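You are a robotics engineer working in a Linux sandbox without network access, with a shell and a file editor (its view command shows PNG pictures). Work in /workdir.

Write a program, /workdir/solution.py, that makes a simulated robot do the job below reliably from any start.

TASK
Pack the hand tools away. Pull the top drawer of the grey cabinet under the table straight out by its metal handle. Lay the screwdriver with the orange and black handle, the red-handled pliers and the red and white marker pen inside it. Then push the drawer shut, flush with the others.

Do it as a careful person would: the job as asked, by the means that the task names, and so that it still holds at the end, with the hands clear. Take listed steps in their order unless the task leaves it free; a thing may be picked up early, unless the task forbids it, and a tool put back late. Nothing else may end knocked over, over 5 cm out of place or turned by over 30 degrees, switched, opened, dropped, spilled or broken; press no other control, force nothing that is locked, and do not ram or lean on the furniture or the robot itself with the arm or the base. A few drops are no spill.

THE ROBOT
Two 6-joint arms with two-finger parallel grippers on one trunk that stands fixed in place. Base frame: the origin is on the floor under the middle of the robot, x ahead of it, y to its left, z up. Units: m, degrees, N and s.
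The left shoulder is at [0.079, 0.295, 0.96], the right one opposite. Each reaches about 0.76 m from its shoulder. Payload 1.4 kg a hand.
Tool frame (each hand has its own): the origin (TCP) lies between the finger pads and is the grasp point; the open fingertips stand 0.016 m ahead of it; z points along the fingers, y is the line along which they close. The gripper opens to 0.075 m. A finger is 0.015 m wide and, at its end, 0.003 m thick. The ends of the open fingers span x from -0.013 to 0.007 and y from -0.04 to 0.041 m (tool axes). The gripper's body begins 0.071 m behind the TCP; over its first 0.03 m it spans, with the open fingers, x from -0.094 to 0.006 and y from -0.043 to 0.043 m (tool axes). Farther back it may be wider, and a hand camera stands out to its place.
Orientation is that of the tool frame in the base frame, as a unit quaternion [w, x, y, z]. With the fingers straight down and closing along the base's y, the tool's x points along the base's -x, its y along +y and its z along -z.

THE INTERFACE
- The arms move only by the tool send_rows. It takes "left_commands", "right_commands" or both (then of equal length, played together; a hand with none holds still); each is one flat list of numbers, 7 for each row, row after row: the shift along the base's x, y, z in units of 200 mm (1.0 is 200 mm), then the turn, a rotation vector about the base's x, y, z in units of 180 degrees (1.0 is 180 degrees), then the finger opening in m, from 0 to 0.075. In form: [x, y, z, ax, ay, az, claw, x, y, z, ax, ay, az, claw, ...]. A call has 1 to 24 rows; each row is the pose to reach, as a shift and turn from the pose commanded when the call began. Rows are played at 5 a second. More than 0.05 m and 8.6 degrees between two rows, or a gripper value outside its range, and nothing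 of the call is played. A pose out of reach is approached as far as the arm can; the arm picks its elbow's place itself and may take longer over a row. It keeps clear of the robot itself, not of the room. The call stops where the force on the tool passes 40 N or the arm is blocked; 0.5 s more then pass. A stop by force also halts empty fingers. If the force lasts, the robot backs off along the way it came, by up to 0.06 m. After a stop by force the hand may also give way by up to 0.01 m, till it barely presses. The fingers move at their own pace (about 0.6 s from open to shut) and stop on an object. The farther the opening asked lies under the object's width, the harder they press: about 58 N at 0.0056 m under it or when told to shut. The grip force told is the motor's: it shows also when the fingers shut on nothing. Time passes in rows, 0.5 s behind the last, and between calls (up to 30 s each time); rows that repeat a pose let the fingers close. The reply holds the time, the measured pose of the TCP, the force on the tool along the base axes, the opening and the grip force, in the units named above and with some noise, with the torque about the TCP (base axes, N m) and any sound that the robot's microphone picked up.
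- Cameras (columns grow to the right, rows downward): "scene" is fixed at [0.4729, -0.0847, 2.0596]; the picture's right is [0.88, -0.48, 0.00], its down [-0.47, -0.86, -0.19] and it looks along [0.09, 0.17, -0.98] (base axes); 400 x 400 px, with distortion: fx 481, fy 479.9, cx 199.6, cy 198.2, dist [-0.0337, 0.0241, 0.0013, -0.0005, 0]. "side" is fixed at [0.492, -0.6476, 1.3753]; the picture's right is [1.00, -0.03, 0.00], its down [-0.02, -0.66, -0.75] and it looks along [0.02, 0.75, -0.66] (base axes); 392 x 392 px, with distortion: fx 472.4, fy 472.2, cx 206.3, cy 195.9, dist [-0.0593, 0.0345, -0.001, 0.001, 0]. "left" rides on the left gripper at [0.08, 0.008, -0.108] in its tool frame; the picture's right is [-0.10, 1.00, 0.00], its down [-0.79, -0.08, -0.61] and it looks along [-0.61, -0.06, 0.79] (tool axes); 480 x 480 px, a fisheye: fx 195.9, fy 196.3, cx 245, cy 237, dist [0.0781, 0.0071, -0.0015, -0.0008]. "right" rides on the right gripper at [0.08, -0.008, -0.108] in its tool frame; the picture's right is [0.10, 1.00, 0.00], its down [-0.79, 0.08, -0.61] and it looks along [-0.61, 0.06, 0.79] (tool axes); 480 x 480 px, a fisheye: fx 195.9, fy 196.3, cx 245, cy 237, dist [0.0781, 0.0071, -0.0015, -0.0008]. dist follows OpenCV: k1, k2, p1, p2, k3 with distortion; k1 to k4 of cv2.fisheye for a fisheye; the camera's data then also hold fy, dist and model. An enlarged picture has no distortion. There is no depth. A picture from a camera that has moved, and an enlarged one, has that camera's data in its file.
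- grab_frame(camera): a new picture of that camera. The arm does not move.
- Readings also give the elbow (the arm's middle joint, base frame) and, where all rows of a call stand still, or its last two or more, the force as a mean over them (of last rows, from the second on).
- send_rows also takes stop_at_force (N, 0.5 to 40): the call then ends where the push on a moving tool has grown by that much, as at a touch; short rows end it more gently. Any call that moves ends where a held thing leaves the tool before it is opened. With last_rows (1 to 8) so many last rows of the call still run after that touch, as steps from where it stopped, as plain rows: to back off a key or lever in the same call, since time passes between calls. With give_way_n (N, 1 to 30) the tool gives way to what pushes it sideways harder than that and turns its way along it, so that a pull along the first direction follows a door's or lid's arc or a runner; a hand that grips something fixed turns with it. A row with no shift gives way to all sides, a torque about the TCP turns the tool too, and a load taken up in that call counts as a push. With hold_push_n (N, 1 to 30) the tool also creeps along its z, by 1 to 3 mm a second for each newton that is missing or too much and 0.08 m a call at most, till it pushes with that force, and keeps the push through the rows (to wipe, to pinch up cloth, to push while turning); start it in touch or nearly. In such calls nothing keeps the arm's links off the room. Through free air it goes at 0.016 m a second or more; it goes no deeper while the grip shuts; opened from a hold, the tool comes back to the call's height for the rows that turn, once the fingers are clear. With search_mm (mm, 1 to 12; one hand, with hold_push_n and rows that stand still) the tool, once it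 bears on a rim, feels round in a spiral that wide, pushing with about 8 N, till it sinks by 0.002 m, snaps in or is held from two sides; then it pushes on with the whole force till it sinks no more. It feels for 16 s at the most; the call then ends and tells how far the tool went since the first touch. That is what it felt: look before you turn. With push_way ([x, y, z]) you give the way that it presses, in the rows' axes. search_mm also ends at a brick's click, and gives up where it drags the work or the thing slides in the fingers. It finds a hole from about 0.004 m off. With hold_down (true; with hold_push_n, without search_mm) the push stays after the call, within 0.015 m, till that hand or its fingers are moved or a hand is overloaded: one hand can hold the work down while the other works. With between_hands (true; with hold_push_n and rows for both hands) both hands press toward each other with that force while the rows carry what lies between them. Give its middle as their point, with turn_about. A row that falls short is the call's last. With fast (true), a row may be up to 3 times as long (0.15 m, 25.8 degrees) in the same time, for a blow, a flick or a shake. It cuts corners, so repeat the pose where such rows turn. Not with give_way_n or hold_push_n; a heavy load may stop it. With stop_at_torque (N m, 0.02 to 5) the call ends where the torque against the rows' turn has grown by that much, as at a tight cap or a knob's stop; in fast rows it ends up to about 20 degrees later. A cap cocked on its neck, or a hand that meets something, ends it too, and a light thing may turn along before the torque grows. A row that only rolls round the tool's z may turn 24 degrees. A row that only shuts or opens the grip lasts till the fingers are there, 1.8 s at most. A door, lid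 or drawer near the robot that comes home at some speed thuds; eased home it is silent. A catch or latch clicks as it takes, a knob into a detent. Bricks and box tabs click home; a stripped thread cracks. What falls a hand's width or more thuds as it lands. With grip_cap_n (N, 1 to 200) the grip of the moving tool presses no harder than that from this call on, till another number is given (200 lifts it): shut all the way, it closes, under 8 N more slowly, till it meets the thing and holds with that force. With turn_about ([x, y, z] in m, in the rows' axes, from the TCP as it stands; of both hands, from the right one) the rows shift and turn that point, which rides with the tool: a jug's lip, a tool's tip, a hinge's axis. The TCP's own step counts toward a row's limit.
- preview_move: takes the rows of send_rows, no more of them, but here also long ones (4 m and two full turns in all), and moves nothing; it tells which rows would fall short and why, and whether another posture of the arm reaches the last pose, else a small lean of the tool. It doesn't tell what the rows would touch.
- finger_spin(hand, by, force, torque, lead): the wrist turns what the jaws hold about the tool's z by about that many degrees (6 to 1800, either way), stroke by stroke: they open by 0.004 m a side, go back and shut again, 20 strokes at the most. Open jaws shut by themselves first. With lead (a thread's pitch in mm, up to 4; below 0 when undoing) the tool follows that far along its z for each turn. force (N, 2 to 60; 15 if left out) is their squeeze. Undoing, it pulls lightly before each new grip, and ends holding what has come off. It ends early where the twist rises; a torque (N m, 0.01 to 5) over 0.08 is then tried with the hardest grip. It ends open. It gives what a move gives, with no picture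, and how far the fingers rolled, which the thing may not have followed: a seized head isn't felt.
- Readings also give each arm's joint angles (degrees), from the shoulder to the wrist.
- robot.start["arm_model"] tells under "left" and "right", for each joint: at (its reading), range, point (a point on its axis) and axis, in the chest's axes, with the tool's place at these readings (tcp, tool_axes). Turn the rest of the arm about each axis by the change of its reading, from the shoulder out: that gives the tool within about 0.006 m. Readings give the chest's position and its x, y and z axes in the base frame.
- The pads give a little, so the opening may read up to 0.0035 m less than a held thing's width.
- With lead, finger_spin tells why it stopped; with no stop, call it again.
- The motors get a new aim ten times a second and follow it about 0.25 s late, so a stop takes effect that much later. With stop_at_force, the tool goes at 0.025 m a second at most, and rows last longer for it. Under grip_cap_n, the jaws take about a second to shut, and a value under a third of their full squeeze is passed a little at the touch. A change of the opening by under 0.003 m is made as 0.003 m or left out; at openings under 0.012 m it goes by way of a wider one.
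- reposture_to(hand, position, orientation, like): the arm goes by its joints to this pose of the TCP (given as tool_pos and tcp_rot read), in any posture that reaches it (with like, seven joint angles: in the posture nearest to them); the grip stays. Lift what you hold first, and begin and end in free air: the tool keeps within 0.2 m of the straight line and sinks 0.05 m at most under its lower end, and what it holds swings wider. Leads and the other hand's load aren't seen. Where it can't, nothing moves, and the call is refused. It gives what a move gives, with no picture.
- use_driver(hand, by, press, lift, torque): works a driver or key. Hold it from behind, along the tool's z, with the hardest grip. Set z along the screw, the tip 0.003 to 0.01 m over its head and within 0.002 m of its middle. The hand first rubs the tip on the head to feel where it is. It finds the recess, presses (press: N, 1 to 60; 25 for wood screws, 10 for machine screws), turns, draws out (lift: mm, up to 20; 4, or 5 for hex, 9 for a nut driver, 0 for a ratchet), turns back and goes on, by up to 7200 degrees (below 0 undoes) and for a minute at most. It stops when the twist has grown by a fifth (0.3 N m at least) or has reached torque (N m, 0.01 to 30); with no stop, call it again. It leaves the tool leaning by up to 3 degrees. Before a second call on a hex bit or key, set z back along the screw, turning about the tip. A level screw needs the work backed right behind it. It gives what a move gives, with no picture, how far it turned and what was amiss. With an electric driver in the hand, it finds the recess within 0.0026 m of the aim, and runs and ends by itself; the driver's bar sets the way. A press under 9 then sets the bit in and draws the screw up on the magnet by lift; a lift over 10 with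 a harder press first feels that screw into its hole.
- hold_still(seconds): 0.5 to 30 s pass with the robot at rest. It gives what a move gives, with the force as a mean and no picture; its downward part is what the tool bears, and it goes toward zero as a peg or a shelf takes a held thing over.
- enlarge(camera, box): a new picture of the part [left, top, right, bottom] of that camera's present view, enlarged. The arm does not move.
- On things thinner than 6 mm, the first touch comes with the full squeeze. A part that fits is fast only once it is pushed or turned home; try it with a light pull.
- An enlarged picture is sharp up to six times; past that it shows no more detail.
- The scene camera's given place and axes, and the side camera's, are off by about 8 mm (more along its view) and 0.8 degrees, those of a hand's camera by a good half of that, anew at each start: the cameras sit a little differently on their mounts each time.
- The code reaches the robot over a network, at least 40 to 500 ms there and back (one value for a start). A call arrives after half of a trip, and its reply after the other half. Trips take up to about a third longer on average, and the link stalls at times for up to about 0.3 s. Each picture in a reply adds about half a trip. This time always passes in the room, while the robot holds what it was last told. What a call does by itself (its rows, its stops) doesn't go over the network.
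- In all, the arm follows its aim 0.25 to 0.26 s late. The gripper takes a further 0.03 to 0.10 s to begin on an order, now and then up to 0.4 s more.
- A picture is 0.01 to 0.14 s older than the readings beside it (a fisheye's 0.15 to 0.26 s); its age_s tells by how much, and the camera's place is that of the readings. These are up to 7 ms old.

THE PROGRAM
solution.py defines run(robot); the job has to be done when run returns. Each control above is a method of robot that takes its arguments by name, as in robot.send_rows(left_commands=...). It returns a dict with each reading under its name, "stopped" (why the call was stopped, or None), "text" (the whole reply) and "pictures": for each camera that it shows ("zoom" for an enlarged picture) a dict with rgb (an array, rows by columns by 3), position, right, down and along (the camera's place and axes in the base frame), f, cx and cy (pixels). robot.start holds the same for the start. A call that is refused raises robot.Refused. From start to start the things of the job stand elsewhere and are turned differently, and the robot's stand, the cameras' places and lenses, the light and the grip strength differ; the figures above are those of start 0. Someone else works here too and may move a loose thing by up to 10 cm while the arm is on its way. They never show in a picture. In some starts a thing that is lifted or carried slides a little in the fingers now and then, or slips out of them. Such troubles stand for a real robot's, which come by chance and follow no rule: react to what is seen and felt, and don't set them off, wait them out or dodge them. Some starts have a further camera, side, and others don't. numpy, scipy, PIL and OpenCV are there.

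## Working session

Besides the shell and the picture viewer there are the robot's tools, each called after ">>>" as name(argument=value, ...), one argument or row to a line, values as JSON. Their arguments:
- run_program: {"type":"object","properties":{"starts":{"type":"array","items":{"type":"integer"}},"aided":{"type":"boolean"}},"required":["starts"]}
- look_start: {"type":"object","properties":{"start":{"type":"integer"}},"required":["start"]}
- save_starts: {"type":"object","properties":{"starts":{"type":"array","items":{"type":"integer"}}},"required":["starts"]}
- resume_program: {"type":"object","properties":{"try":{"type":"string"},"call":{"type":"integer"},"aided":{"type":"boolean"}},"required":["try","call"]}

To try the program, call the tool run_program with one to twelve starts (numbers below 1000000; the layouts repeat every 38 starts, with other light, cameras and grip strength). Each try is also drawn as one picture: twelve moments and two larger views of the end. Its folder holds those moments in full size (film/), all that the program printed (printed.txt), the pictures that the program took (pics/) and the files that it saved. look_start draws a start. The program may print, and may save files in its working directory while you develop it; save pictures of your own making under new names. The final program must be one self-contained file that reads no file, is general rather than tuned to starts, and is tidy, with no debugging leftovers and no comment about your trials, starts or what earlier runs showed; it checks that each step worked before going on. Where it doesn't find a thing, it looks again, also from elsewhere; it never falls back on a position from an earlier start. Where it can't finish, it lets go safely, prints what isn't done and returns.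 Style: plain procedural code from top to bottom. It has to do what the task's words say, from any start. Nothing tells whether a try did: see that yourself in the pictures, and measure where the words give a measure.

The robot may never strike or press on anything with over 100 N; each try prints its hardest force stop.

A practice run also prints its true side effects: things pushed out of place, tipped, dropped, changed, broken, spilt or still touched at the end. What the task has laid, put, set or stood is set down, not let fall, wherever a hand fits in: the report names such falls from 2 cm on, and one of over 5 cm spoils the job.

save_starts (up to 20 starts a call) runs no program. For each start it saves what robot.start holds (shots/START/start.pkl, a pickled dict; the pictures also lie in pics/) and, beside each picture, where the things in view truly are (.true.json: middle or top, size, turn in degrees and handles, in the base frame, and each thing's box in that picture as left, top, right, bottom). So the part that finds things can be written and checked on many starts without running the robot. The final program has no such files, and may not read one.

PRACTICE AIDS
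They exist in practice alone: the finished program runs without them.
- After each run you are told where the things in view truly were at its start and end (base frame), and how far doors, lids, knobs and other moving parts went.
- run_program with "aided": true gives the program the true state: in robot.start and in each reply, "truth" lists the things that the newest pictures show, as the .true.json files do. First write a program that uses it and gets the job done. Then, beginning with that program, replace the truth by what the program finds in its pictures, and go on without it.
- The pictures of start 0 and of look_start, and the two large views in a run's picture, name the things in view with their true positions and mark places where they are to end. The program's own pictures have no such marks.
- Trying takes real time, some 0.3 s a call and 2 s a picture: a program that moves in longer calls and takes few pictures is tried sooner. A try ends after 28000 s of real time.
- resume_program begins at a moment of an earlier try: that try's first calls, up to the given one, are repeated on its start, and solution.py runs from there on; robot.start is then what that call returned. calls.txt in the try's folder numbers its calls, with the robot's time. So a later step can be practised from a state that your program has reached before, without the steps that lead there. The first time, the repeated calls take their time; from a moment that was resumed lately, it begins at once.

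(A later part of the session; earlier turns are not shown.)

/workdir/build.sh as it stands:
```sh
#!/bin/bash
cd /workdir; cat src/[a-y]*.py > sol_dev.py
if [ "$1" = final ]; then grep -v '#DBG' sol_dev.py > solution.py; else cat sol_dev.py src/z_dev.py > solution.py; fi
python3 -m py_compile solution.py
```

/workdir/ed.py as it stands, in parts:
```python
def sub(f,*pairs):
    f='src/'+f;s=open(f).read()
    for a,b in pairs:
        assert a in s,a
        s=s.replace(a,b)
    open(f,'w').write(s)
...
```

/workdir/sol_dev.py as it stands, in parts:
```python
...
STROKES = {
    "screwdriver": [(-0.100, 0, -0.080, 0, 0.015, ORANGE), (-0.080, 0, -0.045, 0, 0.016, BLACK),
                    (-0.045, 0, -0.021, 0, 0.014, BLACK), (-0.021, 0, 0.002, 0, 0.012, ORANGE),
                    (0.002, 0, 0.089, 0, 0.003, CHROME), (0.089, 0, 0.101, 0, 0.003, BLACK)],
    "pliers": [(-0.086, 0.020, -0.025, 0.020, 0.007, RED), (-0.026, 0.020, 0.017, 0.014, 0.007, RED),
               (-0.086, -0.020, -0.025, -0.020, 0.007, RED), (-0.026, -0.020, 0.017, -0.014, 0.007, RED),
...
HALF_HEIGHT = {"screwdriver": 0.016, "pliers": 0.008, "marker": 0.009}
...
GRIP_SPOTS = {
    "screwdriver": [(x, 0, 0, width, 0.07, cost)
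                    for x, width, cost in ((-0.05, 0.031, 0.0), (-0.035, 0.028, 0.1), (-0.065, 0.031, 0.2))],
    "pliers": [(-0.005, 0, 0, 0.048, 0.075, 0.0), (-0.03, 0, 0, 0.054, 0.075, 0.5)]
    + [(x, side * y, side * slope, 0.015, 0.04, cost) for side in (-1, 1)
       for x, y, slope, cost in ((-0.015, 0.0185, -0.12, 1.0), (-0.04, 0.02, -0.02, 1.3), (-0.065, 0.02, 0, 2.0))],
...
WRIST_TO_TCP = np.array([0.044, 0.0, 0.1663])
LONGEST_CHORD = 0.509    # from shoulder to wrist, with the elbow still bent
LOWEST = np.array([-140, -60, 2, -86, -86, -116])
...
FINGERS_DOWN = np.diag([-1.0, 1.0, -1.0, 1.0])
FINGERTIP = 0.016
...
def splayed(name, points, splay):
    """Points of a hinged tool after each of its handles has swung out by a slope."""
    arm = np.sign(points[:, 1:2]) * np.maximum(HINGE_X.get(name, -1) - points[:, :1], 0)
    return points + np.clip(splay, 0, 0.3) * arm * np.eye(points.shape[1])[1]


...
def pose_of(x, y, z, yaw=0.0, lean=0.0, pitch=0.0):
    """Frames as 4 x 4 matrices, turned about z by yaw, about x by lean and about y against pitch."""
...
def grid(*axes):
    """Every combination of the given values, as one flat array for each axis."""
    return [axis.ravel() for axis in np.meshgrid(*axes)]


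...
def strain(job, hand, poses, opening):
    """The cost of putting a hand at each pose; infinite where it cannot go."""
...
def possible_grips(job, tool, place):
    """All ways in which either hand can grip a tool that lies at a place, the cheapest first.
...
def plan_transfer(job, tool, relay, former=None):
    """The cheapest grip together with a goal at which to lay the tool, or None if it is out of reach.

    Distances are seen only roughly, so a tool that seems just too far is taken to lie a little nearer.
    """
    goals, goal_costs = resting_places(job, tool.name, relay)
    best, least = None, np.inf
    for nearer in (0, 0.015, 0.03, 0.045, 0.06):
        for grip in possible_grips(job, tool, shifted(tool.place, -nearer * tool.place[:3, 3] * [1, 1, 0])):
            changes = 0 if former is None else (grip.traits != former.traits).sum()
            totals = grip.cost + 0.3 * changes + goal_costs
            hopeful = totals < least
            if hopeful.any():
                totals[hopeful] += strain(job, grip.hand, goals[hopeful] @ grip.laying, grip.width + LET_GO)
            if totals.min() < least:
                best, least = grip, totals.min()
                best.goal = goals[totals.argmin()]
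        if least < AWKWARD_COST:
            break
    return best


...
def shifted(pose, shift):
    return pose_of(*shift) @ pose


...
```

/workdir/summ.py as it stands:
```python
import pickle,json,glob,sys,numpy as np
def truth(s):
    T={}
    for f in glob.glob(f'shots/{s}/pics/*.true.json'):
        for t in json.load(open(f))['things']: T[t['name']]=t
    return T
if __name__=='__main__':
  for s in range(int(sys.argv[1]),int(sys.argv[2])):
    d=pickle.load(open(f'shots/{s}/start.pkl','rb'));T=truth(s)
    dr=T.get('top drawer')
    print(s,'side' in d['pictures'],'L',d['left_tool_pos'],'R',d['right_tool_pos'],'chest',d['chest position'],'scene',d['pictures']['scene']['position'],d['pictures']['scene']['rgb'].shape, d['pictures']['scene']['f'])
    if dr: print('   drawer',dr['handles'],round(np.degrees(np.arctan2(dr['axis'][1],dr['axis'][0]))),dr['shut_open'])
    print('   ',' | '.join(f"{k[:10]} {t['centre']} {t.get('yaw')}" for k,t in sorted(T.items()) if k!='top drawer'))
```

```bash
cd /workdir && cat src/z_dev.py ev.sh lg.sh cl.sh mk.sh ed.py; ls runs | tail -30
```

```text
# ---- dev wrapper
import pickle as _pk, time as _tm, traceback as _tb
np.set_printoptions(precision=1, suppress=True, linewidth=220)
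_D = SimpleNamespace(n=0, truth={}, job=None, name=None, plan=None)
_EXTRA = True
_N = {'screwdriver': 'cross screwdriver', 'pliers': 'pliers', 'marker': 'marker pen'}
def _log(*a):
    with open('log.txt', 'a') as f: print(*a, file=f)
def _fmt(v):
    if isinstance(v, np.ndarray) and v.shape == (4, 4):
        return f"<{v[0,3]:.3f},{v[1,3]:.3f},{v[2,3]:.3f},{np.degrees(np.arctan2(v[1,0],v[0,0])):.0f}>"
    if isinstance(v, SimpleNamespace):
        if hasattr(v, 'robot'): _D.job = v; return ''
        if hasattr(v, 'hold'): return f"[{v.hand} {' '.join(str(k) for k in v.traits[1:])} {v.cost:.1f} goal{_fmt(np.linalg.inv(_D.job.cabinet)@v.goal)}]"
        if hasattr(v, 'splay'): return f'{v.name[:3]} {v.score:.2f}' + (f' sp{v.splay:.2f}' if v.name == 'pliers' else '')
        return 'ns'
    if isinstance(v, dict): return 'pic'
    if isinstance(v, (tuple, list)): return '(' + ' '.join(_fmt(x) for x in v) + ')'
    if isinstance(v, (float, np.floating)): return f'{v:.3f}'
    if isinstance(v, np.ndarray): return _fmt(v.tolist()) if v.size <= 6 else 'arr'
    return str(v)
class _Spy:
    def __init__(s, r): s.r = r; s.start = r.start; s.Refused = r.Refused; s.note(r.start)
    def note(s, r):
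        for t in r.get('truth', []):
            o = _D.truth.get(t['name']); _D.truth[t['name']] = t
            if o and t['name'] in ('cross screwdriver','pliers','marker pen','hex key','sponge','parts brush') and 'centre' in t and _D.job and (min(_D.job.opening.values()) > 0 or (t['name'] != _N.get(_D.name) and _D.plan)) and np.linalg.norm(np.subtract(t['centre'], o['centre'])) > 0.008:
                _log('## moved', _D.n, t['name'], np.subtract(t['centre'], o['centre']) * 1000, t.get('yaw', 0) - o.get('yaw', 0))
    def __getattr__(s, k):
        def f(**kw):
            r = getattr(s.r, k)(**kw); _D.n += 1; s.note(r)
            if k == 'send_rows':
                h = 'left' if 'left_commands' in kw else 'right'; rows = np.reshape(kw[h + '_commands'], (-1, 7))
                aim = _D.job.aim[h][:3, 3] + rows[-1, :3] * .2; p = np.array(r[h + '_tool_pos'])
                extra = {a: b for a, b in r.items() if a not in s.start and 'mean' not in a and 'allow' not in a and a != 'stops so far'}
                _log(f"      .{_D.n} {h[0]}{len(rows)} t{r['clock']}", p * 1000, 'lag', (p - aim) * 1000, 'rot', turn_between(_D.job.aim[h], _read_pose(SimpleNamespace(reading=r), h)) - rows[-1, 3:6] * 180, 'F', np.array(r[h + '_force']), 'gap', r[h + '_finger_gap'], r[h + '_grip_force'], np.delete(r[h + '_joint angles'], 2).round().astype(int))
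                t = _D.truth.get(_N.get(_D.name))
                if t and rows[-1, 6] == 0 and _D.plan and _D.plan.hand == h:
                    e = _read_pose(SimpleNamespace(reading=r), h) @ np.linalg.inv(_D.plan.hold)
                    _log('      .  inhand', moved(np.linalg.inv(e), [t['centre']])[0] * 1000, round((t.get('yaw', 0) - np.degrees(np.arctan2(e[1, 0], e[0, 0])) + 180) % 360 - 180), t.get('tilt'))
                if r['stopped'] or extra: _log('!!', _D.n, '/'.join(f.name for f in _tb.extract_stack()[-9:-2] if f.name != 'f'), str(r['stopped'] or extra)[:70])
            return r
        return f
def _true(n):
    t = _D.truth.get(n)
    return _fmt(np.linalg.inv(_D.truth['H']) @ pose_of(*t['centre'], t.get('yaw', 0))) + f"t{t.get('tilt')}" if t and 'H' in _D.truth else ''
def _wrap(name):
    g = globals()[name]
    def f(*a, **kw):
        if name == 'pack_tool': _D.name = a[1]
        if name == 'pick_up': _D.plan = a[2]
        if name == 'shut_drawer': _D.plan = None; _log('IN', *[_true(n) for n in (*_N.values(), 'hex key')], _D.truth.get('top drawer', {}).get('now'))
        r = g(*a, **kw); more = ''
        if name == 'lay_down': more = 'TRUE' + _true(_N[a[1].name])
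        if name == 'look':
            _pk.dump(dict(pic=r, reading=_D.job.reading, truth=dict(_D.truth), cabinet=_D.job.cabinet, pulled=_D.job.pulled), open(f'p{_D.n:03d}_{a[1]}.pkl', 'wb')); _D.cam = a[1]; return r
        if name == 'find_tool':
            t = _D.truth.get(_N[a[1]]); more = _D.cam[0] + ('D' if r.place[2, 3] < .6 else '') + (' ERR' + _fmt(np.linalg.inv(pose_of(*t['centre'], t.get('yaw', 0))) @ r.place) if t else _fmt(r.place))
        if name == 'find_cabinet' and 'H' in _D.truth: more = 'ERR' + _fmt(np.linalg.inv(_D.truth['H']) @ r[0])
        if name == 'open_drawer': more = _fmt(_D.job.pulled) + f" true {_D.truth.get('top drawer', {}).get('now')}"
        if name == 'push_home': more = _fmt(in_cabinet(a[0], tcp_of(a[0], 'right')))
        _log(_D.n, name, _fmt(r), more); return r
    globals()[name] = f
for _n in ('look find_tool find_cabinet find_drawer find_mount find_table_edge plan_transfer feel_down still_there pick_up lay_down pack_tool open_drawer shut_drawer push_home').split():
    if _n in globals(): _wrap(_n)
_read_pose = read_pose
def read_pose(job, hand):
    _D.job = job; return _read_pose(job, hand)
_run = run
def run(robot):
    spy = _Spy(robot); t = _tm.process_time()
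    if 'top drawer' in _D.truth: _D.truth['H'] = pose_of(*_D.truth['top drawer']['handles'][0][:2], 0, -135)
    try: _run(spy)
    except Exception: _log(_tb.format_exc()); print(_tb.format_exc()[-400:])
    _log('cpu', round(_tm.process_time() - t), 'calls', _D.n)
#!/bin/bash
# unusual events of a run
for d in runs/$1_start*; do echo "== ${d#*start} $(grep -c find_cabinet $d/log.txt)cab $(grep -c pick_up $d/log.txt)pick $(grep '^IN' $d/log.txt | sed 's/0\././g;s/,\.5[0-9]*,/,/g;s/t[0-9]*//g') $(grep push_home $d/log.txt | grep -v '!!'| cut -d' ' -f3-)"; grep -E '^!!|False|## moved|Error' $d/log.txt | grep -v "push_home.*click" | awk -F'[][]' '/moved/{split($2,a," "); if (a[1]*a[1]+a[2]*a[2]+a[3]*a[3]<400) next} {print "   " $0}' | sed 's/  */ /g;s/0\././g' | cut -c1-150; done
#!/bin/bash
# lg.sh run start.. : short log
r=$1; shift
for s in "$@"; do echo "== $s $(cat runs/${r}_start$s/printed.txt | grep -v 'three tools')"; grep -v '^      \.\|find_mount\|find_table_edge\|pack_tool\|^  \|Traceback\|^cpu' runs/${r}_start$s/log.txt | sed 's/find_tool //;s/^[0-9]* plan_transfer/  /;s/0\.760,//;s/0\.516,//;s/lay_down/lay/;s/find_cabinet (<[^>]*>/cab (/;s/\([^0-9]\)0\./\1./g;s/goal//;s/ERR//;s/left/L/;s/right/R/;s/^[0-9]* feel_down/  fd/;s/^[0-9]* pick_up/  pick/' | awk '/^  /{printf "%s",$0;next}{printf "\n%s",$0}END{print ""}' | sed 's/  */ /g' | cut -c1-220; done
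#!/bin/bash
# cl.sh run start from to : per-call lines
awk -v a=$3 -v b=$4 '/^      \.[0-9]/{n=substr($1,2)+0;p=(n>=a&&n<=b);if(p)printf "\n%s",$0;next} /inhand/{if(p)printf " %s",$0}END{print ""}' runs/$1_start$2/log.txt | sed 's/\([0-9]\)\.[0-9]\?\([] ]\)/\1\2/g; s/  */ /g; s/\[ /[/g; s/ \]/]/g; s/ t[0-9]* / /; s/\. inhand/ih/'
#!/bin/bash
cd /workdir; export OMP_NUM_THREADS=1; (python3 -W ignore mock.py 0 2 $1 > /tmp/m0 & python3 -W ignore mock.py 1 2 $1 > /tmp/m1; wait); cat /tmp/m0 /tmp/m1 | grep -c ' in '; sort -n /tmp/m0 /tmp/m1 | grep '[A-Z]' | sed 's/  */ /g;s/[lr][0-9]*([^)]*) //g;s/run\///;s/pack_tool\///' | cut -c1-170
def sub(f,*pairs):
    f='src/'+f;s=open(f).read()
    for a,b in pairs:
        assert a in s,a
        s=s.replace(a,b)
    open(f,'w').write(s)
def between(f,a,b,new):
    f='src/'+f;s=open(f).read();i=s.index(a);j=s.index(b,i+1) if b else len(s);open(f,'w').write(s[:i]+new+s[j:])
017_start54
017_start58
017_start59
017_start62
017_start65
017_start66
017_start69
017_start70
017_start72
017_start74
018_start58
019_start58
020_start58
021_start43
021_start58
021_start59
021_start76
021_start77
021_start79
021_start80
021_start81
022_start41
022_start42
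022_start79
022_start80
022_start82
022_start83
022_start84
022_start85
023_start41
```

```bash
cd /workdir && python3 - <<'E'
from ed import *
sub('a_head.py',("LONGEST_CHORD = 0.509 ","LONGEST_CHORD = 0.515 "))
sub('d_plan.py',("for nearer in (0, 0.015, 0.03, 0.045, 0.06):","for nearer in (0, 0.01, 0.02, 0.035, 0.06):"),
("totals = grip.cost + 0.3 * changes + goal_costs","totals = grip.cost + 0.3 * changes + 200 * nearer + goal_costs"))
E
./build.sh; cat > t37.py <<'E'
import sol_dev as S
from sol_dev import *
from summ import truth
H=truth(3)['top drawer']['handles'][0]
job=SimpleNamespace(cabinet=pose_of(H[0],H[1],0,-135),pulled=.29,setbacks={k:[] for k in STROKES},clutter=cKDTree(np.zeros((1,3))))
for off in ((0,0),(.016,.027)):
  t=SimpleNamespace(name='pliers',splay=0.03,place=pose_of(.754,.474,.76,-49)@pose_of(*off,0))
  for nearer in (0,.01,.02,.035):
    print(off,nearer,[(*g.traits[1:].tolist(),round(float(g.cost),1)) for g in possible_grips(job,t,shifted(t.place,-nearer*t.place[:3,3]*[1,1,0]))][:6])
  p=plan_transfer(job,t,True); print(p.traits,p.cost)
E
python3 t37.py; python3 - <<'E'
from summ import truth
for s in (3,117):
    for k,v in truth(s).items(): print(s,k,v.get('centre'),v.get('size'),v.get('yaw'))
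E
```

```text
(0, 0) 0 [(0, 3, 30, 30, 5.8), (180, 3, -30, -15, 5.8), (0, 3, 30, 35, 5.8), (0, 2, 30, 40, 5.8), (0, 2, 30, 35, 5.9), (180, 3, -30, -10, 5.9)]
(0, 0) 0.01 [(0, 2, 25, 40, 5.2), (0, 2, 25, 45, 5.2), (0, 3, 25, 40, 5.3), (0, 3, 25, 35, 5.3), (0, 3, 25, 45, 5.5), (180, 3, -30, -10, 5.5)]
(0, 0) 0.02 [(0, 2, 20, 45, 4.7), (180, 3, -25, -15, 4.8), (0, 2, 25, 40, 4.8), (0, 2, 25, 35, 4.8), (180, 3, -25, -20, 4.9), (0, 3, 25, 35, 4.9)]
(0, 0) 0.035 [(0, 2, 20, 40, 4.1), (180, 3, -20, -20, 4.1), (0, 2, 20, 45, 4.2), (180, 3, -20, -15, 4.3), (0, 3, 20, 35, 4.3), (180, 2, -20, -20, 4.3)]
[ 1  0  3 25 45] 5.977967181416529
(0.016, 0.027) 0 []
(0.016, 0.027) 0.01 []
(0.016, 0.027) 0.02 [(0, 3, 30, 40, 6.5), (0, 4, 30, 35, 6.7), (0, 4, 30, 30, 6.7), (0, 4, 30, 40, 6.9), (180, 4, -30, -20, 7.1)]
(0.016, 0.027) 0.035 [(0, 2, 25, 45, 5.6), (0, 3, 30, 30, 5.8), (180, 3, -30, -15, 5.8), (0, 3, 30, 35, 5.8), (0, 3, 25, 45, 5.8), (0, 2, 30, 40, 5.8)]
[  1 180   4 -30 -20] 7.116978716083448
3 top drawer [0.621, 0.168, 0.537] None None
3 cross screwdriver [0.395, 0.364, 0.775] [0.204, 0.034, 0.031] -35.0
3 pliers [0.754, 0.474, 0.768] [0.173, 0.04, 0.016] -49.0
3 marker pen [0.607, 0.147, 0.769] [0.135, 0.02, 0.018] -14.0
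3 parts brush [0.594, 0.439, 0.768] [0.19, 0.015, 0.017] -37.0
117 top drawer [0.621, 0.168, 0.537] None None
117 cross screwdriver [0.395, 0.364, 0.775] [0.204, 0.034, 0.031] -35.0
117 pliers [0.754, 0.474, 0.768] [0.173, 0.04, 0.016] -49.0
117 marker pen [0.607, 0.147, 0.769] [0.135, 0.02, 0.018] -14.0
117 parts brush [0.594, 0.438, 0.768] [0.19, 0.015, 0.017] -37.0
```

```bash
cd /workdir && cat > t38.py <<'E'
import sol_dev as S
from sol_dev import *
from summ import truth
H=truth(3)['top drawer']['handles'][0]
job=SimpleNamespace(cabinet=pose_of(H[0],H[1],0,-135),pulled=.29,setbacks={k:[] for k in STROKES},clutter=cKDTree(np.zeros((1,3))))
def grips(tool, place, skew):
    spots, half = np.array(GRIP_SPOTS[tool.name]), HALF_HEIGHT[tool.name]
    edges = [splayed(tool.name, spots[:, :2] + spots[:, 3:4] * [0, side], tool.splay)[:, 1] for side in (-0.5, 0.5)]
    spots[:, 2] += np.sign(spots[:, 1]) * tool.splay
    spots[:, 1], spots[:, 3] = np.mean(edges, axis=0), edges[1] - edges[0]
    index, flip, lean, pitch = grid(range(len(spots)), (0, 180), range(-40, 41, 5), range(-20, 56, 5))
    x, y, slope, width, opening, costs = spots[index].T
    holds = pose_of(x, y, half, skew+flip + np.degrees(np.arctan(slope)), lean, pitch) @ FINGERS_DOWN
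    rise_x, rise_y, rise_z = np.abs(holds[:, 2, :3]).T
    holds = holds @ pose_of(0, 0, (half - 0.0055 * rise_x - width / 2 * rise_y) / rise_z - FINGERTIP)
    uneven = width * rise_y / half
    costs += (pitch / 45) ** 2 + 2.5 * uneven ** 2 + 0.5 * uneven
    costs[(uneven > 1.35) | (opening - width < 0.02)] = np.inf
    for value in set(opening):
        costs[opening == value] += strain(job, 'left', place @ holds[opening == value], value)
    return [(int(flip[i]),int(index[i]),int(lean[i]),int(pitch[i]),round(float(costs[i]),1)) for i in np.argsort(costs)[:5] if np.isfinite(costs[i])]
for off in ((0,0),(.016,.027),(.02,.04)):
  t=SimpleNamespace(name='pliers',splay=0.03,place=pose_of(.754,.474,.76,-49)@pose_of(*off,0))
  for skew in (0,10,20,30):
    print(off,skew,grips(t,t.place,skew))
E
python3 t38.py
```

```text
(0, 0) 0 [(0, 3, 30, 30, 5.8), (180, 3, -30, -15, 5.8), (0, 3, 30, 35, 5.8), (0, 2, 30, 40, 5.8), (0, 2, 30, 35, 5.9)]
(0, 0) 10 [(0, 3, 20, 45, 5.1), (0, 2, 20, 50, 5.1), (0, 2, 25, 45, 5.1), (0, 3, 25, 40, 5.2), (0, 2, 25, 40, 5.2)]
(0, 0) 20 [(0, 2, 15, 50, 4.4), (0, 2, 20, 45, 4.4), (0, 3, 20, 45, 4.5), (0, 3, 15, 50, 4.6), (0, 3, 20, 40, 4.7)]
(0, 0) 30 [(0, 2, 10, 50, 3.9), (0, 3, 15, 45, 4.0), (0, 3, 10, 50, 4.0), (0, 2, 15, 45, 4.1), (0, 2, 15, 50, 4.2)]
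(0.016, 0.027) 0 []
(0.016, 0.027) 10 [(0, 4, 30, 40, 7.2)]
(0.016, 0.027) 20 [(0, 3, 25, 50, 6.4), (0, 4, 25, 45, 6.4), (0, 4, 25, 50, 6.8), (0, 4, 30, 40, 6.9)]
(0.016, 0.027) 30 [(0, 3, 20, 50, 5.7), (0, 4, 20, 50, 6.0), (0, 3, 25, 50, 6.1), (0, 4, 25, 45, 6.2), (0, 4, 25, 50, 6.7)]
(0.02, 0.04) 0 []
(0.02, 0.04) 10 []
(0.02, 0.04) 20 []
(0.02, 0.04) 30 [(0, 4, 25, 50, 7.0)]
```

>>> run_program(
  starts=[41,79,117,155,193,231],
  aided=true,
)

```text
start 41: the program ran to its end; ended at 470 s after 250 calls; force stops 2, the hardest at 40 N; side effects: none; picture: runs/024_start41/film.png
truly, at the start (base frame, m): top drawer middle [0.621, 0.168, 0.537], slid to 0.0 (shut 0.0, open 0.315); cross screwdriver middle [0.395, 0.364, 0.775], turned -35.0 degrees; pliers middle [0.754, 0.474, 0.768], turned -49.0 degrees; marker pen middle [0.607, 0.147, 0.769], turned -14.0 degrees; parts brush middle [0.594, 0.439, 0.768], turned -37.0 degrees; sponge middle [0.735, 0.326, 0.776]; cleaning rag middle [0.646, 0.192, 0.623], its own corners [[0.487, 0.183, 0.623], [0.648, 0.036, 0.624], [0.797, 0.198, 0.623], [0.636, 0.345, 0.624]], 100% lying open; scorched armature middle [0.436, 0.623, 0.768], turned -53.0 degrees
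truly, at the end (base frame, m): top drawer middle [0.62, 0.168, 0.537], slid to 0.0001 (shut 0.0, open 0.315); cross screwdriver middle [0.623, 0.256, 0.523], turned 49.0 degrees; pliers middle [0.708, 0.16, 0.523], turned 44.0 degrees; marker pen middle [0.689, 0.244, 0.525], turned 45.0 degrees; parts box latch middle [0.244, 0.81, 0.782], turned to 13.0 degrees (shut 0.0, open 110.0); parts box lid middle [0.27, 0.834, 0.786], turned to 6.8 degrees (shut 0.0, open 172.0); slot car chassis middle [0.283, 0.828, 0.771], turned -45.0 degrees; parts box middle [0.27, 0.832, 0.77], turned -45.0 degrees; parts tray middle [0.456, 0.64, 0.767], turned -45.0 degrees; motor armature middle [0.465, 0.661, 0.768], turned -25.0 degrees; rear wheelset middle [0.489, 0.625, 0.769], turned -70.0 degrees
truly, parts that move: top drawer slides from 0 (shut) to 315 (open) mm: 0 at the start, 0 to 301.3 on the way, 0.1 at the end; parts box latch turns from 0 (shut) to 110 (open) degrees: 13 at the start, 13 to 13 on the way, 13 at the end; parts box lid turns from 0 (shut) to 172 (open) degrees: 6.8 at the start, 6.8 to 6.8 on the way, 6.8 at the end; second drawer slides from 0 (shut) to 315 (open) mm: 0 at the start, 0 to 0 on the way, 0 at the end; third drawer slides from 0 (shut) to 315 (open) mm: 0 at the start, 0 to 0 on the way, 0 at the end; fourth drawer slides from 0 (shut) to 315 (open) mm: 0 at the start, 0 to 0 on the way, 0 at the end; armature tester button slides from 0 (shut) to 3 (open) mm: -0 at the start, -0 to -0 on the way, -0 at the end; gauss meter button slides from 0 (shut) to 3 (open) mm: -0 at the start, -0 to -0 on the way, -0 at the end
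Trouble: the left arm is blocked.
The three tools are in the drawer, and it is shut.

start 79: the program ran to its end; ended at 539 s after 283 calls; force stops 1, the hardest at 40 N; side effects: none; picture: runs/024_start79/film.png
truly, at the start (base frame, m): top drawer middle [0.621, 0.168, 0.537], slid to 0.0 (shut 0.0, open 0.315); cross screwdriver middle [0.395, 0.364, 0.775], turned -35.0 degrees; pliers middle [0.754, 0.474, 0.768], turned -49.0 degrees; marker pen middle [0.607, 0.147, 0.769], turned -14.0 degrees; parts brush middle [0.594, 0.439, 0.768], turned -37.0 degrees; sponge middle [0.735, 0.326, 0.776]; scorched armature middle [0.436, 0.623, 0.768], turned -53.0 degrees; rear wheelset middle [0.489, 0.625, 0.769], turned -70.0 degrees; parts tray middle [0.456, 0.64, 0.767], turned -45.0 degrees; split tyre middle [0.417, 0.651, 0.767], turned -45.0 degrees
truly, at the end (base frame, m): top drawer middle [0.62, 0.168, 0.537], slid to 0.0001 (shut 0.0, open 0.315); cross screwdriver middle [0.642, 0.244, 0.531], turned 45.0 degrees; pliers middle [0.679, 0.213, 0.523], turned -152.0 degrees; marker pen middle [0.668, 0.158, 0.526], turned 28.0 degrees; parts box latch middle [0.244, 0.81, 0.782], turned to 13.0 degrees (shut 0.0, open 110.0); parts box middle [0.27, 0.832, 0.77], turned -45.0 degrees; parts tray middle [0.456, 0.64, 0.767], turned -45.0 degrees; rear wheelset middle [0.489, 0.625, 0.769], turned -70.0 degrees
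truly, parts that move: top drawer slides from 0 (shut) to 315 (open) mm: 0 at the start, 0 to 291.1 on the way, 0.1 at the end; parts box latch turns from 0 (shut) to 110 (open) degrees: 13 at the start, 13 to 13 on the way, 13 at the end; second drawer slides from 0 (shut) to 315 (open) mm: 0 at the start, 0 to 0 on the way, 0 at the end; third drawer slides from 0 (shut) to 315 (open) mm: 0 at the start, 0 to 0 on the way, 0 at the end; fourth drawer slides from 0 (shut) to 315 (open) mm: 0 at the start, 0 to 0 on the way, 0 at the end; armature tester button slides from 0 (shut) to 3 (open) mm: -0 at the start, -0 to -0 on the way, -0 at the end; gauss meter button slides from 0 (shut) to 3 (open) mm: -0 at the start, -0 to -0 on the way, -0 at the end; bench scale tare button slides from 0 (shut) to 2 (open) mm: -0 at the start, -0 to -0 on the way, -0 at the end
The three tools are in the drawer, and it is shut.

start 117: the program ran to its end; ended at 473 s after 251 calls; force stops 1, the hardest at 40 N; side effects: pliers was dropped, not set down; pliers was let fall 5 cm into its place; picture: runs/024_start117/film.png
truly, at the start (base frame, m): top drawer middle [0.621, 0.168, 0.537], slid to 0.0 (shut 0.0, open 0.315); cross screwdriver middle [0.395, 0.364, 0.775], turned -35.0 degrees; pliers middle [0.754, 0.474, 0.768], turned -49.0 degrees; marker pen middle [0.607, 0.147, 0.769], turned -14.0 degrees; parts brush middle [0.594, 0.438, 0.768], turned -37.0 degrees
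truly, at the end (base frame, m): top drawer middle [0.621, 0.168, 0.537], slid to 0.0001 (shut 0.0, open 0.315); cross screwdriver middle [0.628, 0.255, 0.531], turned 47.0 degrees; pliers middle [0.667, 0.185, 0.523], turned -138.0 degrees; marker pen middle [0.674, 0.236, 0.525], turned 43.0 degrees; parts tray middle [0.456, 0.64, 0.767], turned -45.0 degrees; rear wheelset middle [0.49, 0.625, 0.769], turned -70.0 degrees
truly, parts that move: top drawer slides from 0 (shut) to 315 (open) mm: 0 at the start, 0 to 295.2 on the way, 0.1 at the end; parts box lid turns from 0 (shut) to 172 (open) degrees: 6.8 at the start, 6.8 to 6.8 on the way, 6.8 at the end; second drawer slides from 0 (shut) to 315 (open) mm: 0 at the start, 0 to 0 on the way, 0 at the end; third drawer slides from 0 (shut) to 315 (open) mm: 0 at the start, 0 to 0 on the way, 0 at the end; fourth drawer slides from 0 (shut) to 315 (open) mm: 0 at the start, 0 to 0 on the way, 0 at the end; armature tester button slides from 0 (shut) to 3 (open) mm: -0 at the start, -0 to -0 on the way, -0 at the end; parts box latch turns from 0 (shut) to 110 (open) degrees: 13 at the start, 13 to 13 on the way, 13 at the end; cleaner start button slides from 0 (shut) to 3 (open) mm: -0 at the start, -0 to -0 on the way, -0 at the end
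The three tools are in the drawer, and it is shut.

start 155: the program ran to its end; ended at 470 s after 244 calls; force stops 2, the hardest at 40 N; side effects: none; picture: runs/024_start155/film.png
truly, at the start (base frame, m): top drawer middle [0.621, 0.168, 0.537], slid to 0.0 (shut 0.0, open 0.315); cross screwdriver middle [0.395, 0.364, 0.775], turned -35.0 degrees; pliers middle [0.754, 0.474, 0.768], turned -49.0 degrees; marker pen middle [0.607, 0.147, 0.769], turned -14.0 degrees; parts brush middle [0.594, 0.438, 0.768], turned -37.0 degrees
truly, at the end (base frame, m): top drawer middle [0.621, 0.168, 0.537], slid to 0.0001 (shut 0.0, open 0.315); cross screwdriver middle [0.639, 0.253, 0.531], turned 44.0 degrees; pliers middle [0.684, 0.189, 0.524], turned -133.0 degrees; marker pen middle [0.673, 0.248, 0.526], turned 45.0 degrees; scorched armature middle [0.436, 0.623, 0.768], turned -53.0 degrees; parts tray middle [0.456, 0.64, 0.767], turned -45.0 degrees; rear wheelset middle [0.49, 0.625, 0.769], turned -70.0 degrees
truly, parts that move: top drawer slides from 0 (shut) to 315 (open) mm: 0 at the start, 0 to 294.8 on the way, 0.1 at the end; second drawer slides from 0 (shut) to 315 (open) mm: 0 at the start, 0 to 0 on the way, 0 at the end; third drawer slides from 0 (shut) to 315 (open) mm: 0 at the start, 0 to 0 on the way, 0 at the end; fourth drawer slides from 0 (shut) to 315 (open) mm: 0 at the start, 0 to 0 on the way, 0 at the end; fifth drawer slides from 0 (shut) to 315 (open) mm: 0 at the start, 0 to 0 on the way, 0 at the end; armature tester button slides from 0 (shut) to 3 (open) mm: -0 at the start, -0 to -0 on the way, -0 at the end; gauss meter button slides from 0 (shut) to 3 (open) mm: -0 at the start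, -0 to -0 on the way, -0 at the end; parts box latch turns from 0 (shut) to 110 (open) degrees: 13 at the start, 13 to 13 on the way, 13 at the end
The three tools are in the drawer, and it is shut.

start 193: the program ran to its end; ended at 579 s after 229 calls; force stops 0; side effects: none; picture: runs/024_start193/film.png
truly, at the start (base frame, m): top drawer middle [0.621, 0.168, 0.537], slid to 0.0 (shut 0.0, open 0.315); cross screwdriver middle [0.395, 0.364, 0.775], turned -35.0 degrees; pliers middle [0.754, 0.474, 0.768], turned -49.0 degrees; marker pen middle [0.607, 0.147, 0.769], turned -14.0 degrees
truly, at the end (base frame, m): top drawer middle [0.62, 0.168, 0.537], slid to 0.0002 (shut 0.0, open 0.315); cross screwdriver middle [0.637, 0.237, 0.531], turned 52.0 degrees; pliers middle [0.7, 0.153, 0.531], turned 54.0 degrees; marker pen middle [0.729, 0.204, 0.525], turned 53.0 degrees; scorched armature middle [0.436, 0.623, 0.768], turned -53.0 degrees; parts tray middle [0.456, 0.64, 0.767], turned -45.0 degrees; rear wheelset middle [0.49, 0.625, 0.769], turned -70.0 degrees
truly, parts that move: top drawer slides from 0 (shut) to 315 (open) mm: 0 at the start, 0 to 290.3 on the way, 0.2 at the end; second drawer slides from 0 (shut) to 315 (open) mm: 0 at the start, 0 to 0 on the way, 0 at the end; third drawer slides from 0 (shut) to 315 (open) mm: 0 at the start, 0 to 0 on the way, 0 at the end; fourth drawer slides from 0 (shut) to 315 (open) mm: 0 at the start, 0 to 0 on the way, 0 at the end; armature tester button slides from 0 (shut) to 3 (open) mm: -0 at the start, -0 to -0 on the way, -0 at the end; gauss meter button slides from 0 (shut) to 3 (open) mm: -0 at the start, -0 to -0 on the way, -0 at the end;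 parts box latch turns from 0 (shut) to 110 (open) degrees: 13 at the start, 13 to 13 on the way, 13 at the end; parts box lid turns from 0 (shut) to 172 (open) degrees: 6.8 at the start, 6.8 to 6.8 on the way, 6.8 at the end
Trouble: no hand can reach the pliers.
The three tools are in the drawer, and it is shut.

start 231: the program ran to its end; ended at 424 s after 209 calls; force stops 3, the hardest at 40 N; side effects: none; picture: runs/024_start231/film.png
truly, at the start (base frame, m): top drawer middle [0.621, 0.168, 0.537], slid to 0.0 (shut 0.0, open 0.315); cross screwdriver middle [0.395, 0.364, 0.775], turned -35.0 degrees; pliers middle [0.754, 0.474, 0.768], turned -49.0 degrees; marker pen middle [0.607, 0.147, 0.769], turned -14.0 degrees; parts brush middle [0.594, 0.439, 0.768], turned -37.0 degrees; scorched armature middle [0.436, 0.623, 0.768], turned -53.0 degrees; rear wheelset middle [0.489, 0.625, 0.769], turned -70.0 degrees; parts tray middle [0.456, 0.64, 0.767], turned -45.0 degrees; split tyre middle [0.417, 0.651, 0.767], turned -45.0 degrees; motor armature middle [0.465, 0.661, 0.768], turned -25.0 degrees; sponge middle [0.735, 0.326, 0.776]; chipped motor magnet middle [0.437, 0.685, 0.768], turned -45.0 degrees; cleaning rag middle [0.646, 0.192, 0.623], its own corners [[0.487, 0.183, 0.623], [0.648, 0.036, 0.624], [0.797, 0.198, 0.623], [0.636, 0.345, 0.624]], 100% lying open; armature tester button middle [0.63, 0.659, 0.787], slid to -0.0 (shut 0.0, open 0.003)
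truly, at the end (base frame, m): top drawer middle [0.62, 0.168, 0.537], slid to 0.0001 (shut 0.0, open 0.315); cross screwdriver middle [0.638, 0.251, 0.531], turned 47.0 degrees; pliers middle [0.76, 0.499, 0.768], turned -65.0 degrees; marker pen middle [0.688, 0.21, 0.525], turned 31.0 degrees; scorched armature middle [0.436, 0.623, 0.768], turned -53.0 degrees; parts tray middle [0.456, 0.64, 0.767], turned -45.0 degrees; motor armature middle [0.465, 0.661, 0.768], turned -25.0 degrees; rear wheelset middle [0.489, 0.625, 0.769], turned -70.0 degrees
truly, parts that move: top drawer slides from 0 (shut) to 315 (open) mm: 0 at the start, 0 to 292.6 on the way, 0.1 at the end; armature tester button slides from 0 (shut) to 3 (open) mm: -0 at the start, -0 to -0 on the way, -0 at the end; second drawer slides from 0 (shut) to 315 (open) mm: 0 at the start, 0 to 0 on the way, 0 at the end; third drawer slides from 0 (shut) to 315 (open) mm: 0 at the start, 0 to 0 on the way, 0 at the end; fourth drawer slides from 0 (shut) to 315 (open) mm: 0 at the start, 0 to 0 on the way, 0 at the end; fifth drawer slides from 0 (shut) to 315 (open) mm: 0 at the start, 0 to 0 on the way, 0 at the end; gauss meter button slides from 0 (shut) to 3 (open) mm: -0 at the start, -0 to -0 on the way, -0 at the end; parts box latch turns from 0 (shut) to 110 (open) degrees: 13 at the start, 13 to 13 on the way, 13 at the end
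Trouble: no hand can reach the pliers.
Trouble: no hand can reach the pliers.
Not done: packing the pliers.
```

```bash
cd /workdir && for s in 41 79 117 155 193 231; do ./lg.sh 024 $s | awk '/^==/{print} / pli /{p=1} / mar /{p=0} p'; done
```

```text
== 41 Trouble: the left arm is blocked.
82 pli .79 sp.00 s <-.010,-.002,-.008,0> [L 0 3 25 40 5.4 <-.086,-.120,165>] 
85 pli .81 sp.03 l <.016,.027,-.008,-0> [L 180 4 -30 -20 7.2 <-.086,-.150,165>] 
89 pli .85 sp.03 l <-.002,.028,-.008,1> fd .013 
103 pli .84 sp.01 l <-.002,.017,-.008,1>
103 still_there True pick True fd .003 
## moved 129 pliers [ -1. -2. -15.] -2.0
!! 131 <module>/run/run/let_go/park/travel/follow {'L hand out of reach, approached as far as the arm can': 'row 2 (r
182 pli .72 sp.00 s <.004,-.002,-.008,0> [L 180 6 0 15 2.2 <.100,.050,180>] 
185 pli .79 sp.00 l <-.010,.014,-.008,-1> [L 180 6 0 15 2.2 <.100,.050,180>] 
188 pli .81 sp.01 l <-.006,.012,-.008,-1> fd .002 
201 pli .74 sp.01 l <-.004,.010,-.008,-0>
201 still_there True pick True 
215 find_drawer .013 fd .008 
227 lay True TRUE<.088,.068,.523,179>t1
233 pli .70 sp.00 rD <.008,.017,-.007,1>
IN <.080,-.060,.523,-176>t173 <.088,.068,.523,179>t1 <.041,-.004,.525,180>t0 <.179,.005,.518,98>t0 .3013
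!! 244 run/shut_drawer/push_home/nudge/reach {'heard': 'click'}
247 push_home True (-.037 .046 .576)
248 shut_drawer True 
== 79 
83 pli .79 sp.00 s <.014,.023,-.008,2> [L 180 4 -30 -20 7.2 <-.086,-.150,165>] 
86 pli .84 sp.03 l <-.002,.027,-.008,0> [L 180 4 -30 -10 6.4 <-.086,-.120,-0>] 
89 pli .86 sp.03 l <-.004,.027,-.008,0> fd .013 
104 pli .84 sp.02 l <-.002,.016,-.008,1>
104 still_there True pick True fd .003 
128 lay True TRUE<-.086,-.116,.768,1>t1
130 pli .74 sp.00 s <-.015,.023,-.008,-0> [L 180 0 0 30 .7 <.060,.020,-15>] 
133 pli .81 sp.00 l <-.007,.015,-.008,-1> [L 180 0 0 30 .7 <.060,.020,-15>] 
136 pli .80 sp.01 l <-.006,.013,-.008,-1> fd .004 
147 pli .71 sp.00 l <.006,.010,-.008,-1>
147 still_there True pick True 
161 find_drawer .009 fd .005 
172 lay True TRUE<.061,.010,.523,-17>t1
178 pli .70 sp.00 rD <-.010,-.007,-.007,0>
== 117 
75 pli .80 sp.00 s <-.000,.005,-.008,1> [L 0 4 25 45 6.5 <-.086,-.090,165>] 
78 pli .84 sp.03 l <.016,.026,-.008,-0> [L 180 4 -30 -15 6.8 <-.086,-.090,-0>] 
82 pli .85 sp.03 l <.001,.025,-.008,-0> fd .010 
97 pli .84 sp.01 l <-.001,.019,-.008,0>
97 still_there True pick True fd .003 
132 lay True TRUE<-.097,-.098,.768,3>t1
134 pli .77 sp.00 s <.000,.010,-.008,1> [L 0 2 0 -10 1.3 <.080,.030,-0>] 
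138 pli .83 sp.00 l <-.001,.017,-.008,-1> [L 0 2 0 -10 1.3 <.080,.030,-0>] 
141 pli .84 sp.01 l <.002,.015,-.008,-1> fd .004 
155 pli .76 sp.00 l <.001,.012,-.008,-2>
155 still_there True pick True 
167 find_drawer .016 fd .059 
## moved 174 pliers [ 1. . -54.] .0
176 lay True TRUE<.093,.021,.523,-3>t1
182 pli .75 sp.00 rD <-.015,-.002,-.007,1>
== 155 
76 pli .79 sp.01 s <-.010,.026,-.008,2> [L 180 4 -30 -10 6.6 <-.086,-.120,-15>] 
79 pli .84 sp.03 l <.001,.024,-.008,-0> [L 180 4 -30 -10 6.4 <-.086,-.090,15>] 
82 pli .86 sp.02 l <-.003,.024,-.008,1> fd .013 
93 pli .85 sp.01 l <-.001,.020,-.008,0>
93 still_there True pick True fd .006 
127 lay True TRUE<-.087,-.091,.768,16>t1
129 pli .74 sp.00 s <-.017,.009,-.008,2> [L 0 2 0 -10 1.2 <.080,.030,-0>] 
133 pli .81 sp.01 l <-.004,.016,-.008,-0> [L 0 2 0 -10 1.2 <.080,.030,-0>] 
136 pli .82 sp.00 l <.000,.013,-.008,-1> fd .003 
148 pli .76 sp.01 l <.001,.010,-.008,-2>
148 still_there True pick True 
160 find_drawer .014 fd .008 
171 lay True TRUE<.078,.028,.524,2>t1
177 pli .71 sp.00 rD <-.015,-.006,-.008,1>
== 193 Trouble: no hand can reach the pliers.
76 pli .78 sp.00 s <.002,-.001,-.008,2> [L 0 3 25 40 5.5 <-.086,-.150,165>] 
79 pli .81 sp.03 l <.019,.030,-.008,0> [L 0 4 25 40 6.2 <-.086,-.150,165>] 
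82 pli .36 sp.00 l <.109,.054,-.008,-23>
85 pli .77 sp.00 s <.001,-.001,-.008,3> [L 0 3 25 40 6.0 <-.086,-.150,165>] 
88 pli .82 sp.03 l <.019,.029,-.008,1> [L 0 3 25 45 6.6 <-.086,-.150,165>] 
91 pli .42 sp.00 l <.116,.061,-.008,-28>
94 pli .77 sp.01 s <.002,-.001,-.008,3> [L 0 3 25 40 7.3 <-.086,-.150,165>] 
97 pli .81 sp.02 l <.021,.031,-.008,1> [L 0 4 25 40 8.0 <-.086,-.150,165>] 
100 pli .52 sp.24 l <.142,.072,-.008,-10> None 
146 pli .77 sp.00 s <.003,-.001,-.008,3> [L 180 4 -25 -15 7.0 <-.086,-.090,-0>] 
149 pli .83 sp.01 l <-.000,.026,-.008,0> [L 180 4 -30 -15 7.7 <-.086,-.090,15>] 
152 pli .86 sp.03 l <-.004,.022,-.008,1> fd .013 
160 pli .84 sp.00 l <-.004,.007,-.008,1>
160 still_there True pick True fd .003 
176 lay True TRUE<-.093,-.057,.768,18>t1
178 pli .76 sp.00 s <.005,.012,-.008,-0> [L 180 6 0 20 2.0 <.100,.040,180>] 
181 pli .83 sp.01 l <-.001,.016,-.008,-1> [L 180 6 0 20 2.3 <.100,.040,180>] 
184 pli .80 sp.00 l <-.001,.013,-.008,-0> fd .003 
190 pli .71 sp.01 l <.002,.013,-.008,1>
190 still_there True pick True 
204 find_drawer -.013 
## moved 205 marker pen [10. -4. .] 2.0
## moved 206 marker pen [23. -5. .] .0 fd .019 
## moved 211 pliers [-8. 10. -1.] 9.0
## moved 211 marker pen [-13. 12. .] 3.0
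## moved 211 hex key [-14. 9. .] 2.0
212 lay True TRUE<.087,.067,.531,-171>t7
218 pli .69 sp.06 rD <.010,.022,-.015,-3>
IN <.072,-.037,.531,-173>t0 <.087,.067,.531,-171>t7 <.030,.052,.525,-172>t45 <.173,-.018,.518,102>t0 .2903
!! 224 run/shut_drawer/push_home/nudge/reach {'heard': 'click'}
226 push_home True (-.021 .049 .577)
227 shut_drawer True 
== 231 Trouble: no hand can reach the pliers.
77 pli .78 sp.00 s <-.003,-.006,-.008,2> [L 0 2 25 40 5.2 <.120,.050,15>] 
80 pli .79 sp.02 l <.018,.033,-.008,1> [L 0 4 25 40 6.3 <-.086,-.120,165>] 
83 pli .38 sp.00 l <.116,.061,-.008,-25>
86 pli .78 sp.00 s <-.003,-.006,-.008,2> [L 0 2 25 40 5.8 <.120,.050,15>] 
89 pli .80 sp.03 l <.016,.031,-.008,0> [L 0 4 25 40 7.5 <-.086,-.120,165>] 
92 pli .79 sp.06 l <.031,.031,-.008,-1> fd .015 
103 pli .62 sp.00 l <-.016,.019,-.008,1>
103 still_there True pick True 
120 lay False TRUE<-.490,-.135,.768,70>t1
123 pli .79 sp.04 s <.001,-.005,-.008,-0> [L 0 2 30 25 6.7 <.100,.050,15>] 
127 pli .82 sp.06 l <.010,.033,-.008,-2> None 
190 pli .77 sp.01 s <.002,-.005,-.008,-1> [L 0 2 30 25 6.7 <-.086,-.060,15>] 
194 pli .82 sp.06 l <.010,.033,-.008,-2> None 
IN <.064,-.046,.531,-178>t0 <-.490,-.135,.768,70>t1 <.057,.019,.525,166>t0 <.171,.000,.518,100>t0 .2926
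!! 204 run/shut_drawer/push_home/nudge/reach {'heard': 'click'}
206 push_home True (-.021 .058 .574)
207 shut_drawer True 
```

```bash
cd /workdir && ./cl.sh 024 117 160 177; ./cl.sh 024 41 115 134; grep -n '!!' runs/024_start41/log.txt | head; sed -n '126,133p' runs/024_start41/calls.txt | cut -c1-300
```

```text
 .160 l6 [518 206 780] lag [11 2 28] rot [0 0 -0] F [-0 -0 5] gap 0.0141 10 [20 49 83 45 100 -106] ih [1 -11 4] 0 1
 .161 l6 [518 206 780] lag [11 2 28] rot [0 0 -0] F [0 0 4] gap 0.0137 26 [20 49 83 45 100 -106] ih [1 -11 4] 0 1
 .162 l6 [518 207 780] lag [11 3 28] rot [0 0 -0] F [0 0 4] gap 0.0133 54 [20 49 83 45 100 -106] ih [2 -11 4] 0 1
 .163 l8 [509 214 863] lag [-4 4 -2] rot [1 4 -0] F [-2 0 -4] gap 0.0133 54 [18 33 90 47 94 -108] ih [5 -11 2] 0 9
 .164 l24 [410 -40 713] lag [-0 5 12] rot [0 3 -0] F [-1 1 0] gap 0.0133 55 [52 63 74 37 99 -76] ih [-7 -15 1] 0 9
 .165 l2 [407 -37 670] lag [-2 8 8] rot [1 3 -0] F [-4 6 1] gap 0.0133 55 [52 69 73 32 99 -76] ih [-8 -15 1] 0 8
 .168 l7 [456 -26 602] lag [-14 -18 30] rot [2 0 -1] F [-9 -7 3] gap 0.0133 54 [48 85 57 30 102 -82] ih [-3 -15 2] -1 10
 .169 l2 [462 -20 598] lag [-18 -24 40] rot [4 -1 -0] F [-23 -4 12] gap 0.0133 54 [48 86 56 29 105 -82] ih [-1 -14 2] -1 11
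 .170 l1 [465 -18 595] lag [-19 -26 43] rot [5 -2 -0] F [-21 -7 10] gap 0.0133 54 [48 87 55 30 106 -82] ih [-1 -13 3] 0 11
 .171 l1 [467 -16 593] lag [-20 -29 46] rot [5 -3 -0] F [-25 -6 12] gap 0.0133 54 [48 88 54 30 107 -82] ih [-0 -13 3] 0 12
 .172 l1 [470 -16 591] lag [-20 -32 49] rot [6 -3 -0] F [-25 -8 12] gap 0.0133 54 [48 89 53 30 107 -82] ih [0 -13 3] -1 13
 .173 l6 [459 -15 594] lag [-10 0 3] rot [2 2 -1] F [-9 3 1] gap 0.0133 54 [48 88 53 34 107 -83] ih [-4 -16 -0] 0 10
 .174 l6 [459 -16 595] lag [-10 -0 3] rot [1 2 -1] F [-0 -7 -4] gap 0.0252 0 [48 88 53 33 107 -83]
 .175 l5 [464 -8 649] lag [2 0 8] rot [0 2 -0] F [3 -3 -2] gap 0.0252 0 [47 76 64 32 105 -83]
 .176 l9 [427 -47 859] lag [5 9 4] rot [1 2 -0] F [1 -0 -1] gap 0.0252 0 [52 54 56 64 100 -77]
 .177 l24 [365 525 959] lag [4 4 10] rot [-0 2 -0] F [-1 -1 -1] gap 0.0252 0 [-32 31 70 77 92 -29]

 .115 l24 [589 410 878] lag [22 107 -34] rot [-59 23 97] F [-5 -2 -3] gap 0.0133 55 [-26 75 22 72 45 36] ih [-5 -12 2] 1 11
 .116 l24 [567 379 865] lag [-4 109 -20] rot [-49 19 100] F [-24 -14 -7] gap 0.0133 55 [-23 75 24 77 44 12] ih [-6 -8 4] 2 21
 .117 l6 [546 370 808] lag [-21 -9 7] rot [-2 6 -0] F [12 7 -5] gap 0.0133 54 [-23 76 36 71 44 11] ih [-26 3 14] 1 18
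 .118 l1 [550 373 811] lag [-21 -10 15] rot [-2 5 -0] F [-11 -6 -1] gap 0.0133 55 [-23 77 32 73 44 11] ih [-11 -3 5] 2 16
 .119 l1 [553 374 808] lag [-18 -9 17] rot [-2 5 -0] F [9 5 -3] gap 0.0133 55 [-23 78 31 72 44 11] ih [-11 -4 5] 1 16
 .120 l1 [556 376 803] lag [-17 -9 17] rot [-2 4 -0] F [-11 -6 -1] gap 0.0133 54 [-23 80 27 73 44 11] ih [-1 -8 1] 1 15
 .121 l1 [555 376 796] lag [-18 -10 15] rot [-2 5 -0] F [-10 -4 -0] gap 0.0133 54 [-23 82 26 74 44 11] ih [-7 -4 6] 2 16
 .122 l1 [554 376 793] lag [-19 -10 17] rot [-2 5 -0] F [-2 -1 -1] gap 0.0133 54 [-23 82 25 74 44 11] ih [-6 -4 6] 1 16
 .123 l1 [551 375 781] lag [-21 -11 11] rot [-2 6 -0] F [-3 -2 -2] gap 0.0133 55 [-23 83 27 73 44 11] ih [-8 -3 5] 1 16
 .124 l1 [553 377 782] lag [-19 -10 16] rot [-2 5 -0] F [-10 -6 1] gap 0.0133 55 [-23 83 27 72 44 11] ih [-7 -2 6] 2 16
 .125 l1 [554 375 779] lag [-18 -12 18] rot [-3 5 -0] F [5 3 -1] gap 0.0133 55 [-23 84 26 72 44 11] ih [-7 -4 7] 1 17
 .126 l1 [554 375 779] lag [-17 -13 23] rot [-3 5 -0] F [-11 -6 2] gap 0.0133 54 [-23 84 26 72 43 10] ih [-7 -5 7] 2 17
 .127 l1 [555 375 778] lag [-16 -12 27] rot [-3 5 -0] F [-4 -1 1] gap 0.0133 54 [-23 85 25 72 43 10] ih [-6 -5 8] 1 17
 .128 l3 [536 365 786] lag [-19 -10 7] rot [-3 5 -0] F [8 5 -4] gap 0.0133 54 [-23 83 29 76 42 10] ih [-11 -4 6] 2 16
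 .129 l6 [537 363 805] lag [-18 -12 27] rot [-4 4 -0] F [-10 -4 1] gap 0.0253 0 [-23 80 30 78 41 10]
 .130 l5 [540 399 825] lag [4 -5 11] rot [-1 -2 -0] F [-9 -9 -2] gap 0.0253 0 [-27 79 26 79 41 5]
 .131 l19 [534 396 869] lag [422 -195 -99] rot [-35 -36 -42] F [7 3 -1] gap 0.0253 0 [-27 72 30 82 41 5]
 .132 l17 [96 586 978] lag [-15 -5 9] rot [-4 3 2] F [1 6 1] gap 0.0253 0 [-83 17 86 81 90 2]
 .134 l24 [577 157 920] lag [-15 -6 13] rot [-2 3 3] F [-7 2 -0] gap 0.075 0 [14 57 34 67 85 5]
126:!! 93 pack_tool/pick_up/feel_down/nudge/reach stopped in row 1 (left hand): the force on the tool passed its limit a
157:!! 114 run/pack_tool/lay_down/carry/follow {'left hand out of reach, approached as far as the arm can': 'row 8 (r
160:!! 115 run/pack_tool/lay_down/carry/follow {'left hand out of reach, approached as far as the arm can': "row 4 (r
163:!! 116 run/pack_tool/lay_down/carry/follow {'left hand out of reach, approached as far as the arm can': 'row 4 (r
193:!! 131 <module>/run/run/let_go/park/travel/follow {'left hand out of reach, approached as far as the arm can': 'row 2 (r
207:!! 142 pack_tool/pick_up/feel_down/nudge/reach stopped in row 1 (left hand): the force on the tool passed its limit a
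359:!! 244 run/shut_drawer/push_home/nudge/reach {'heard': 'click'}
126 239.0 s send_rows
127 239.8 s send_rows
128 241.0 s send_rows
129 242.9 s send_rows
130 244.5 s send_rows
131 246.0 s send_rows
132 250.4 s send_rows
133 250.4 s grab_frame
```

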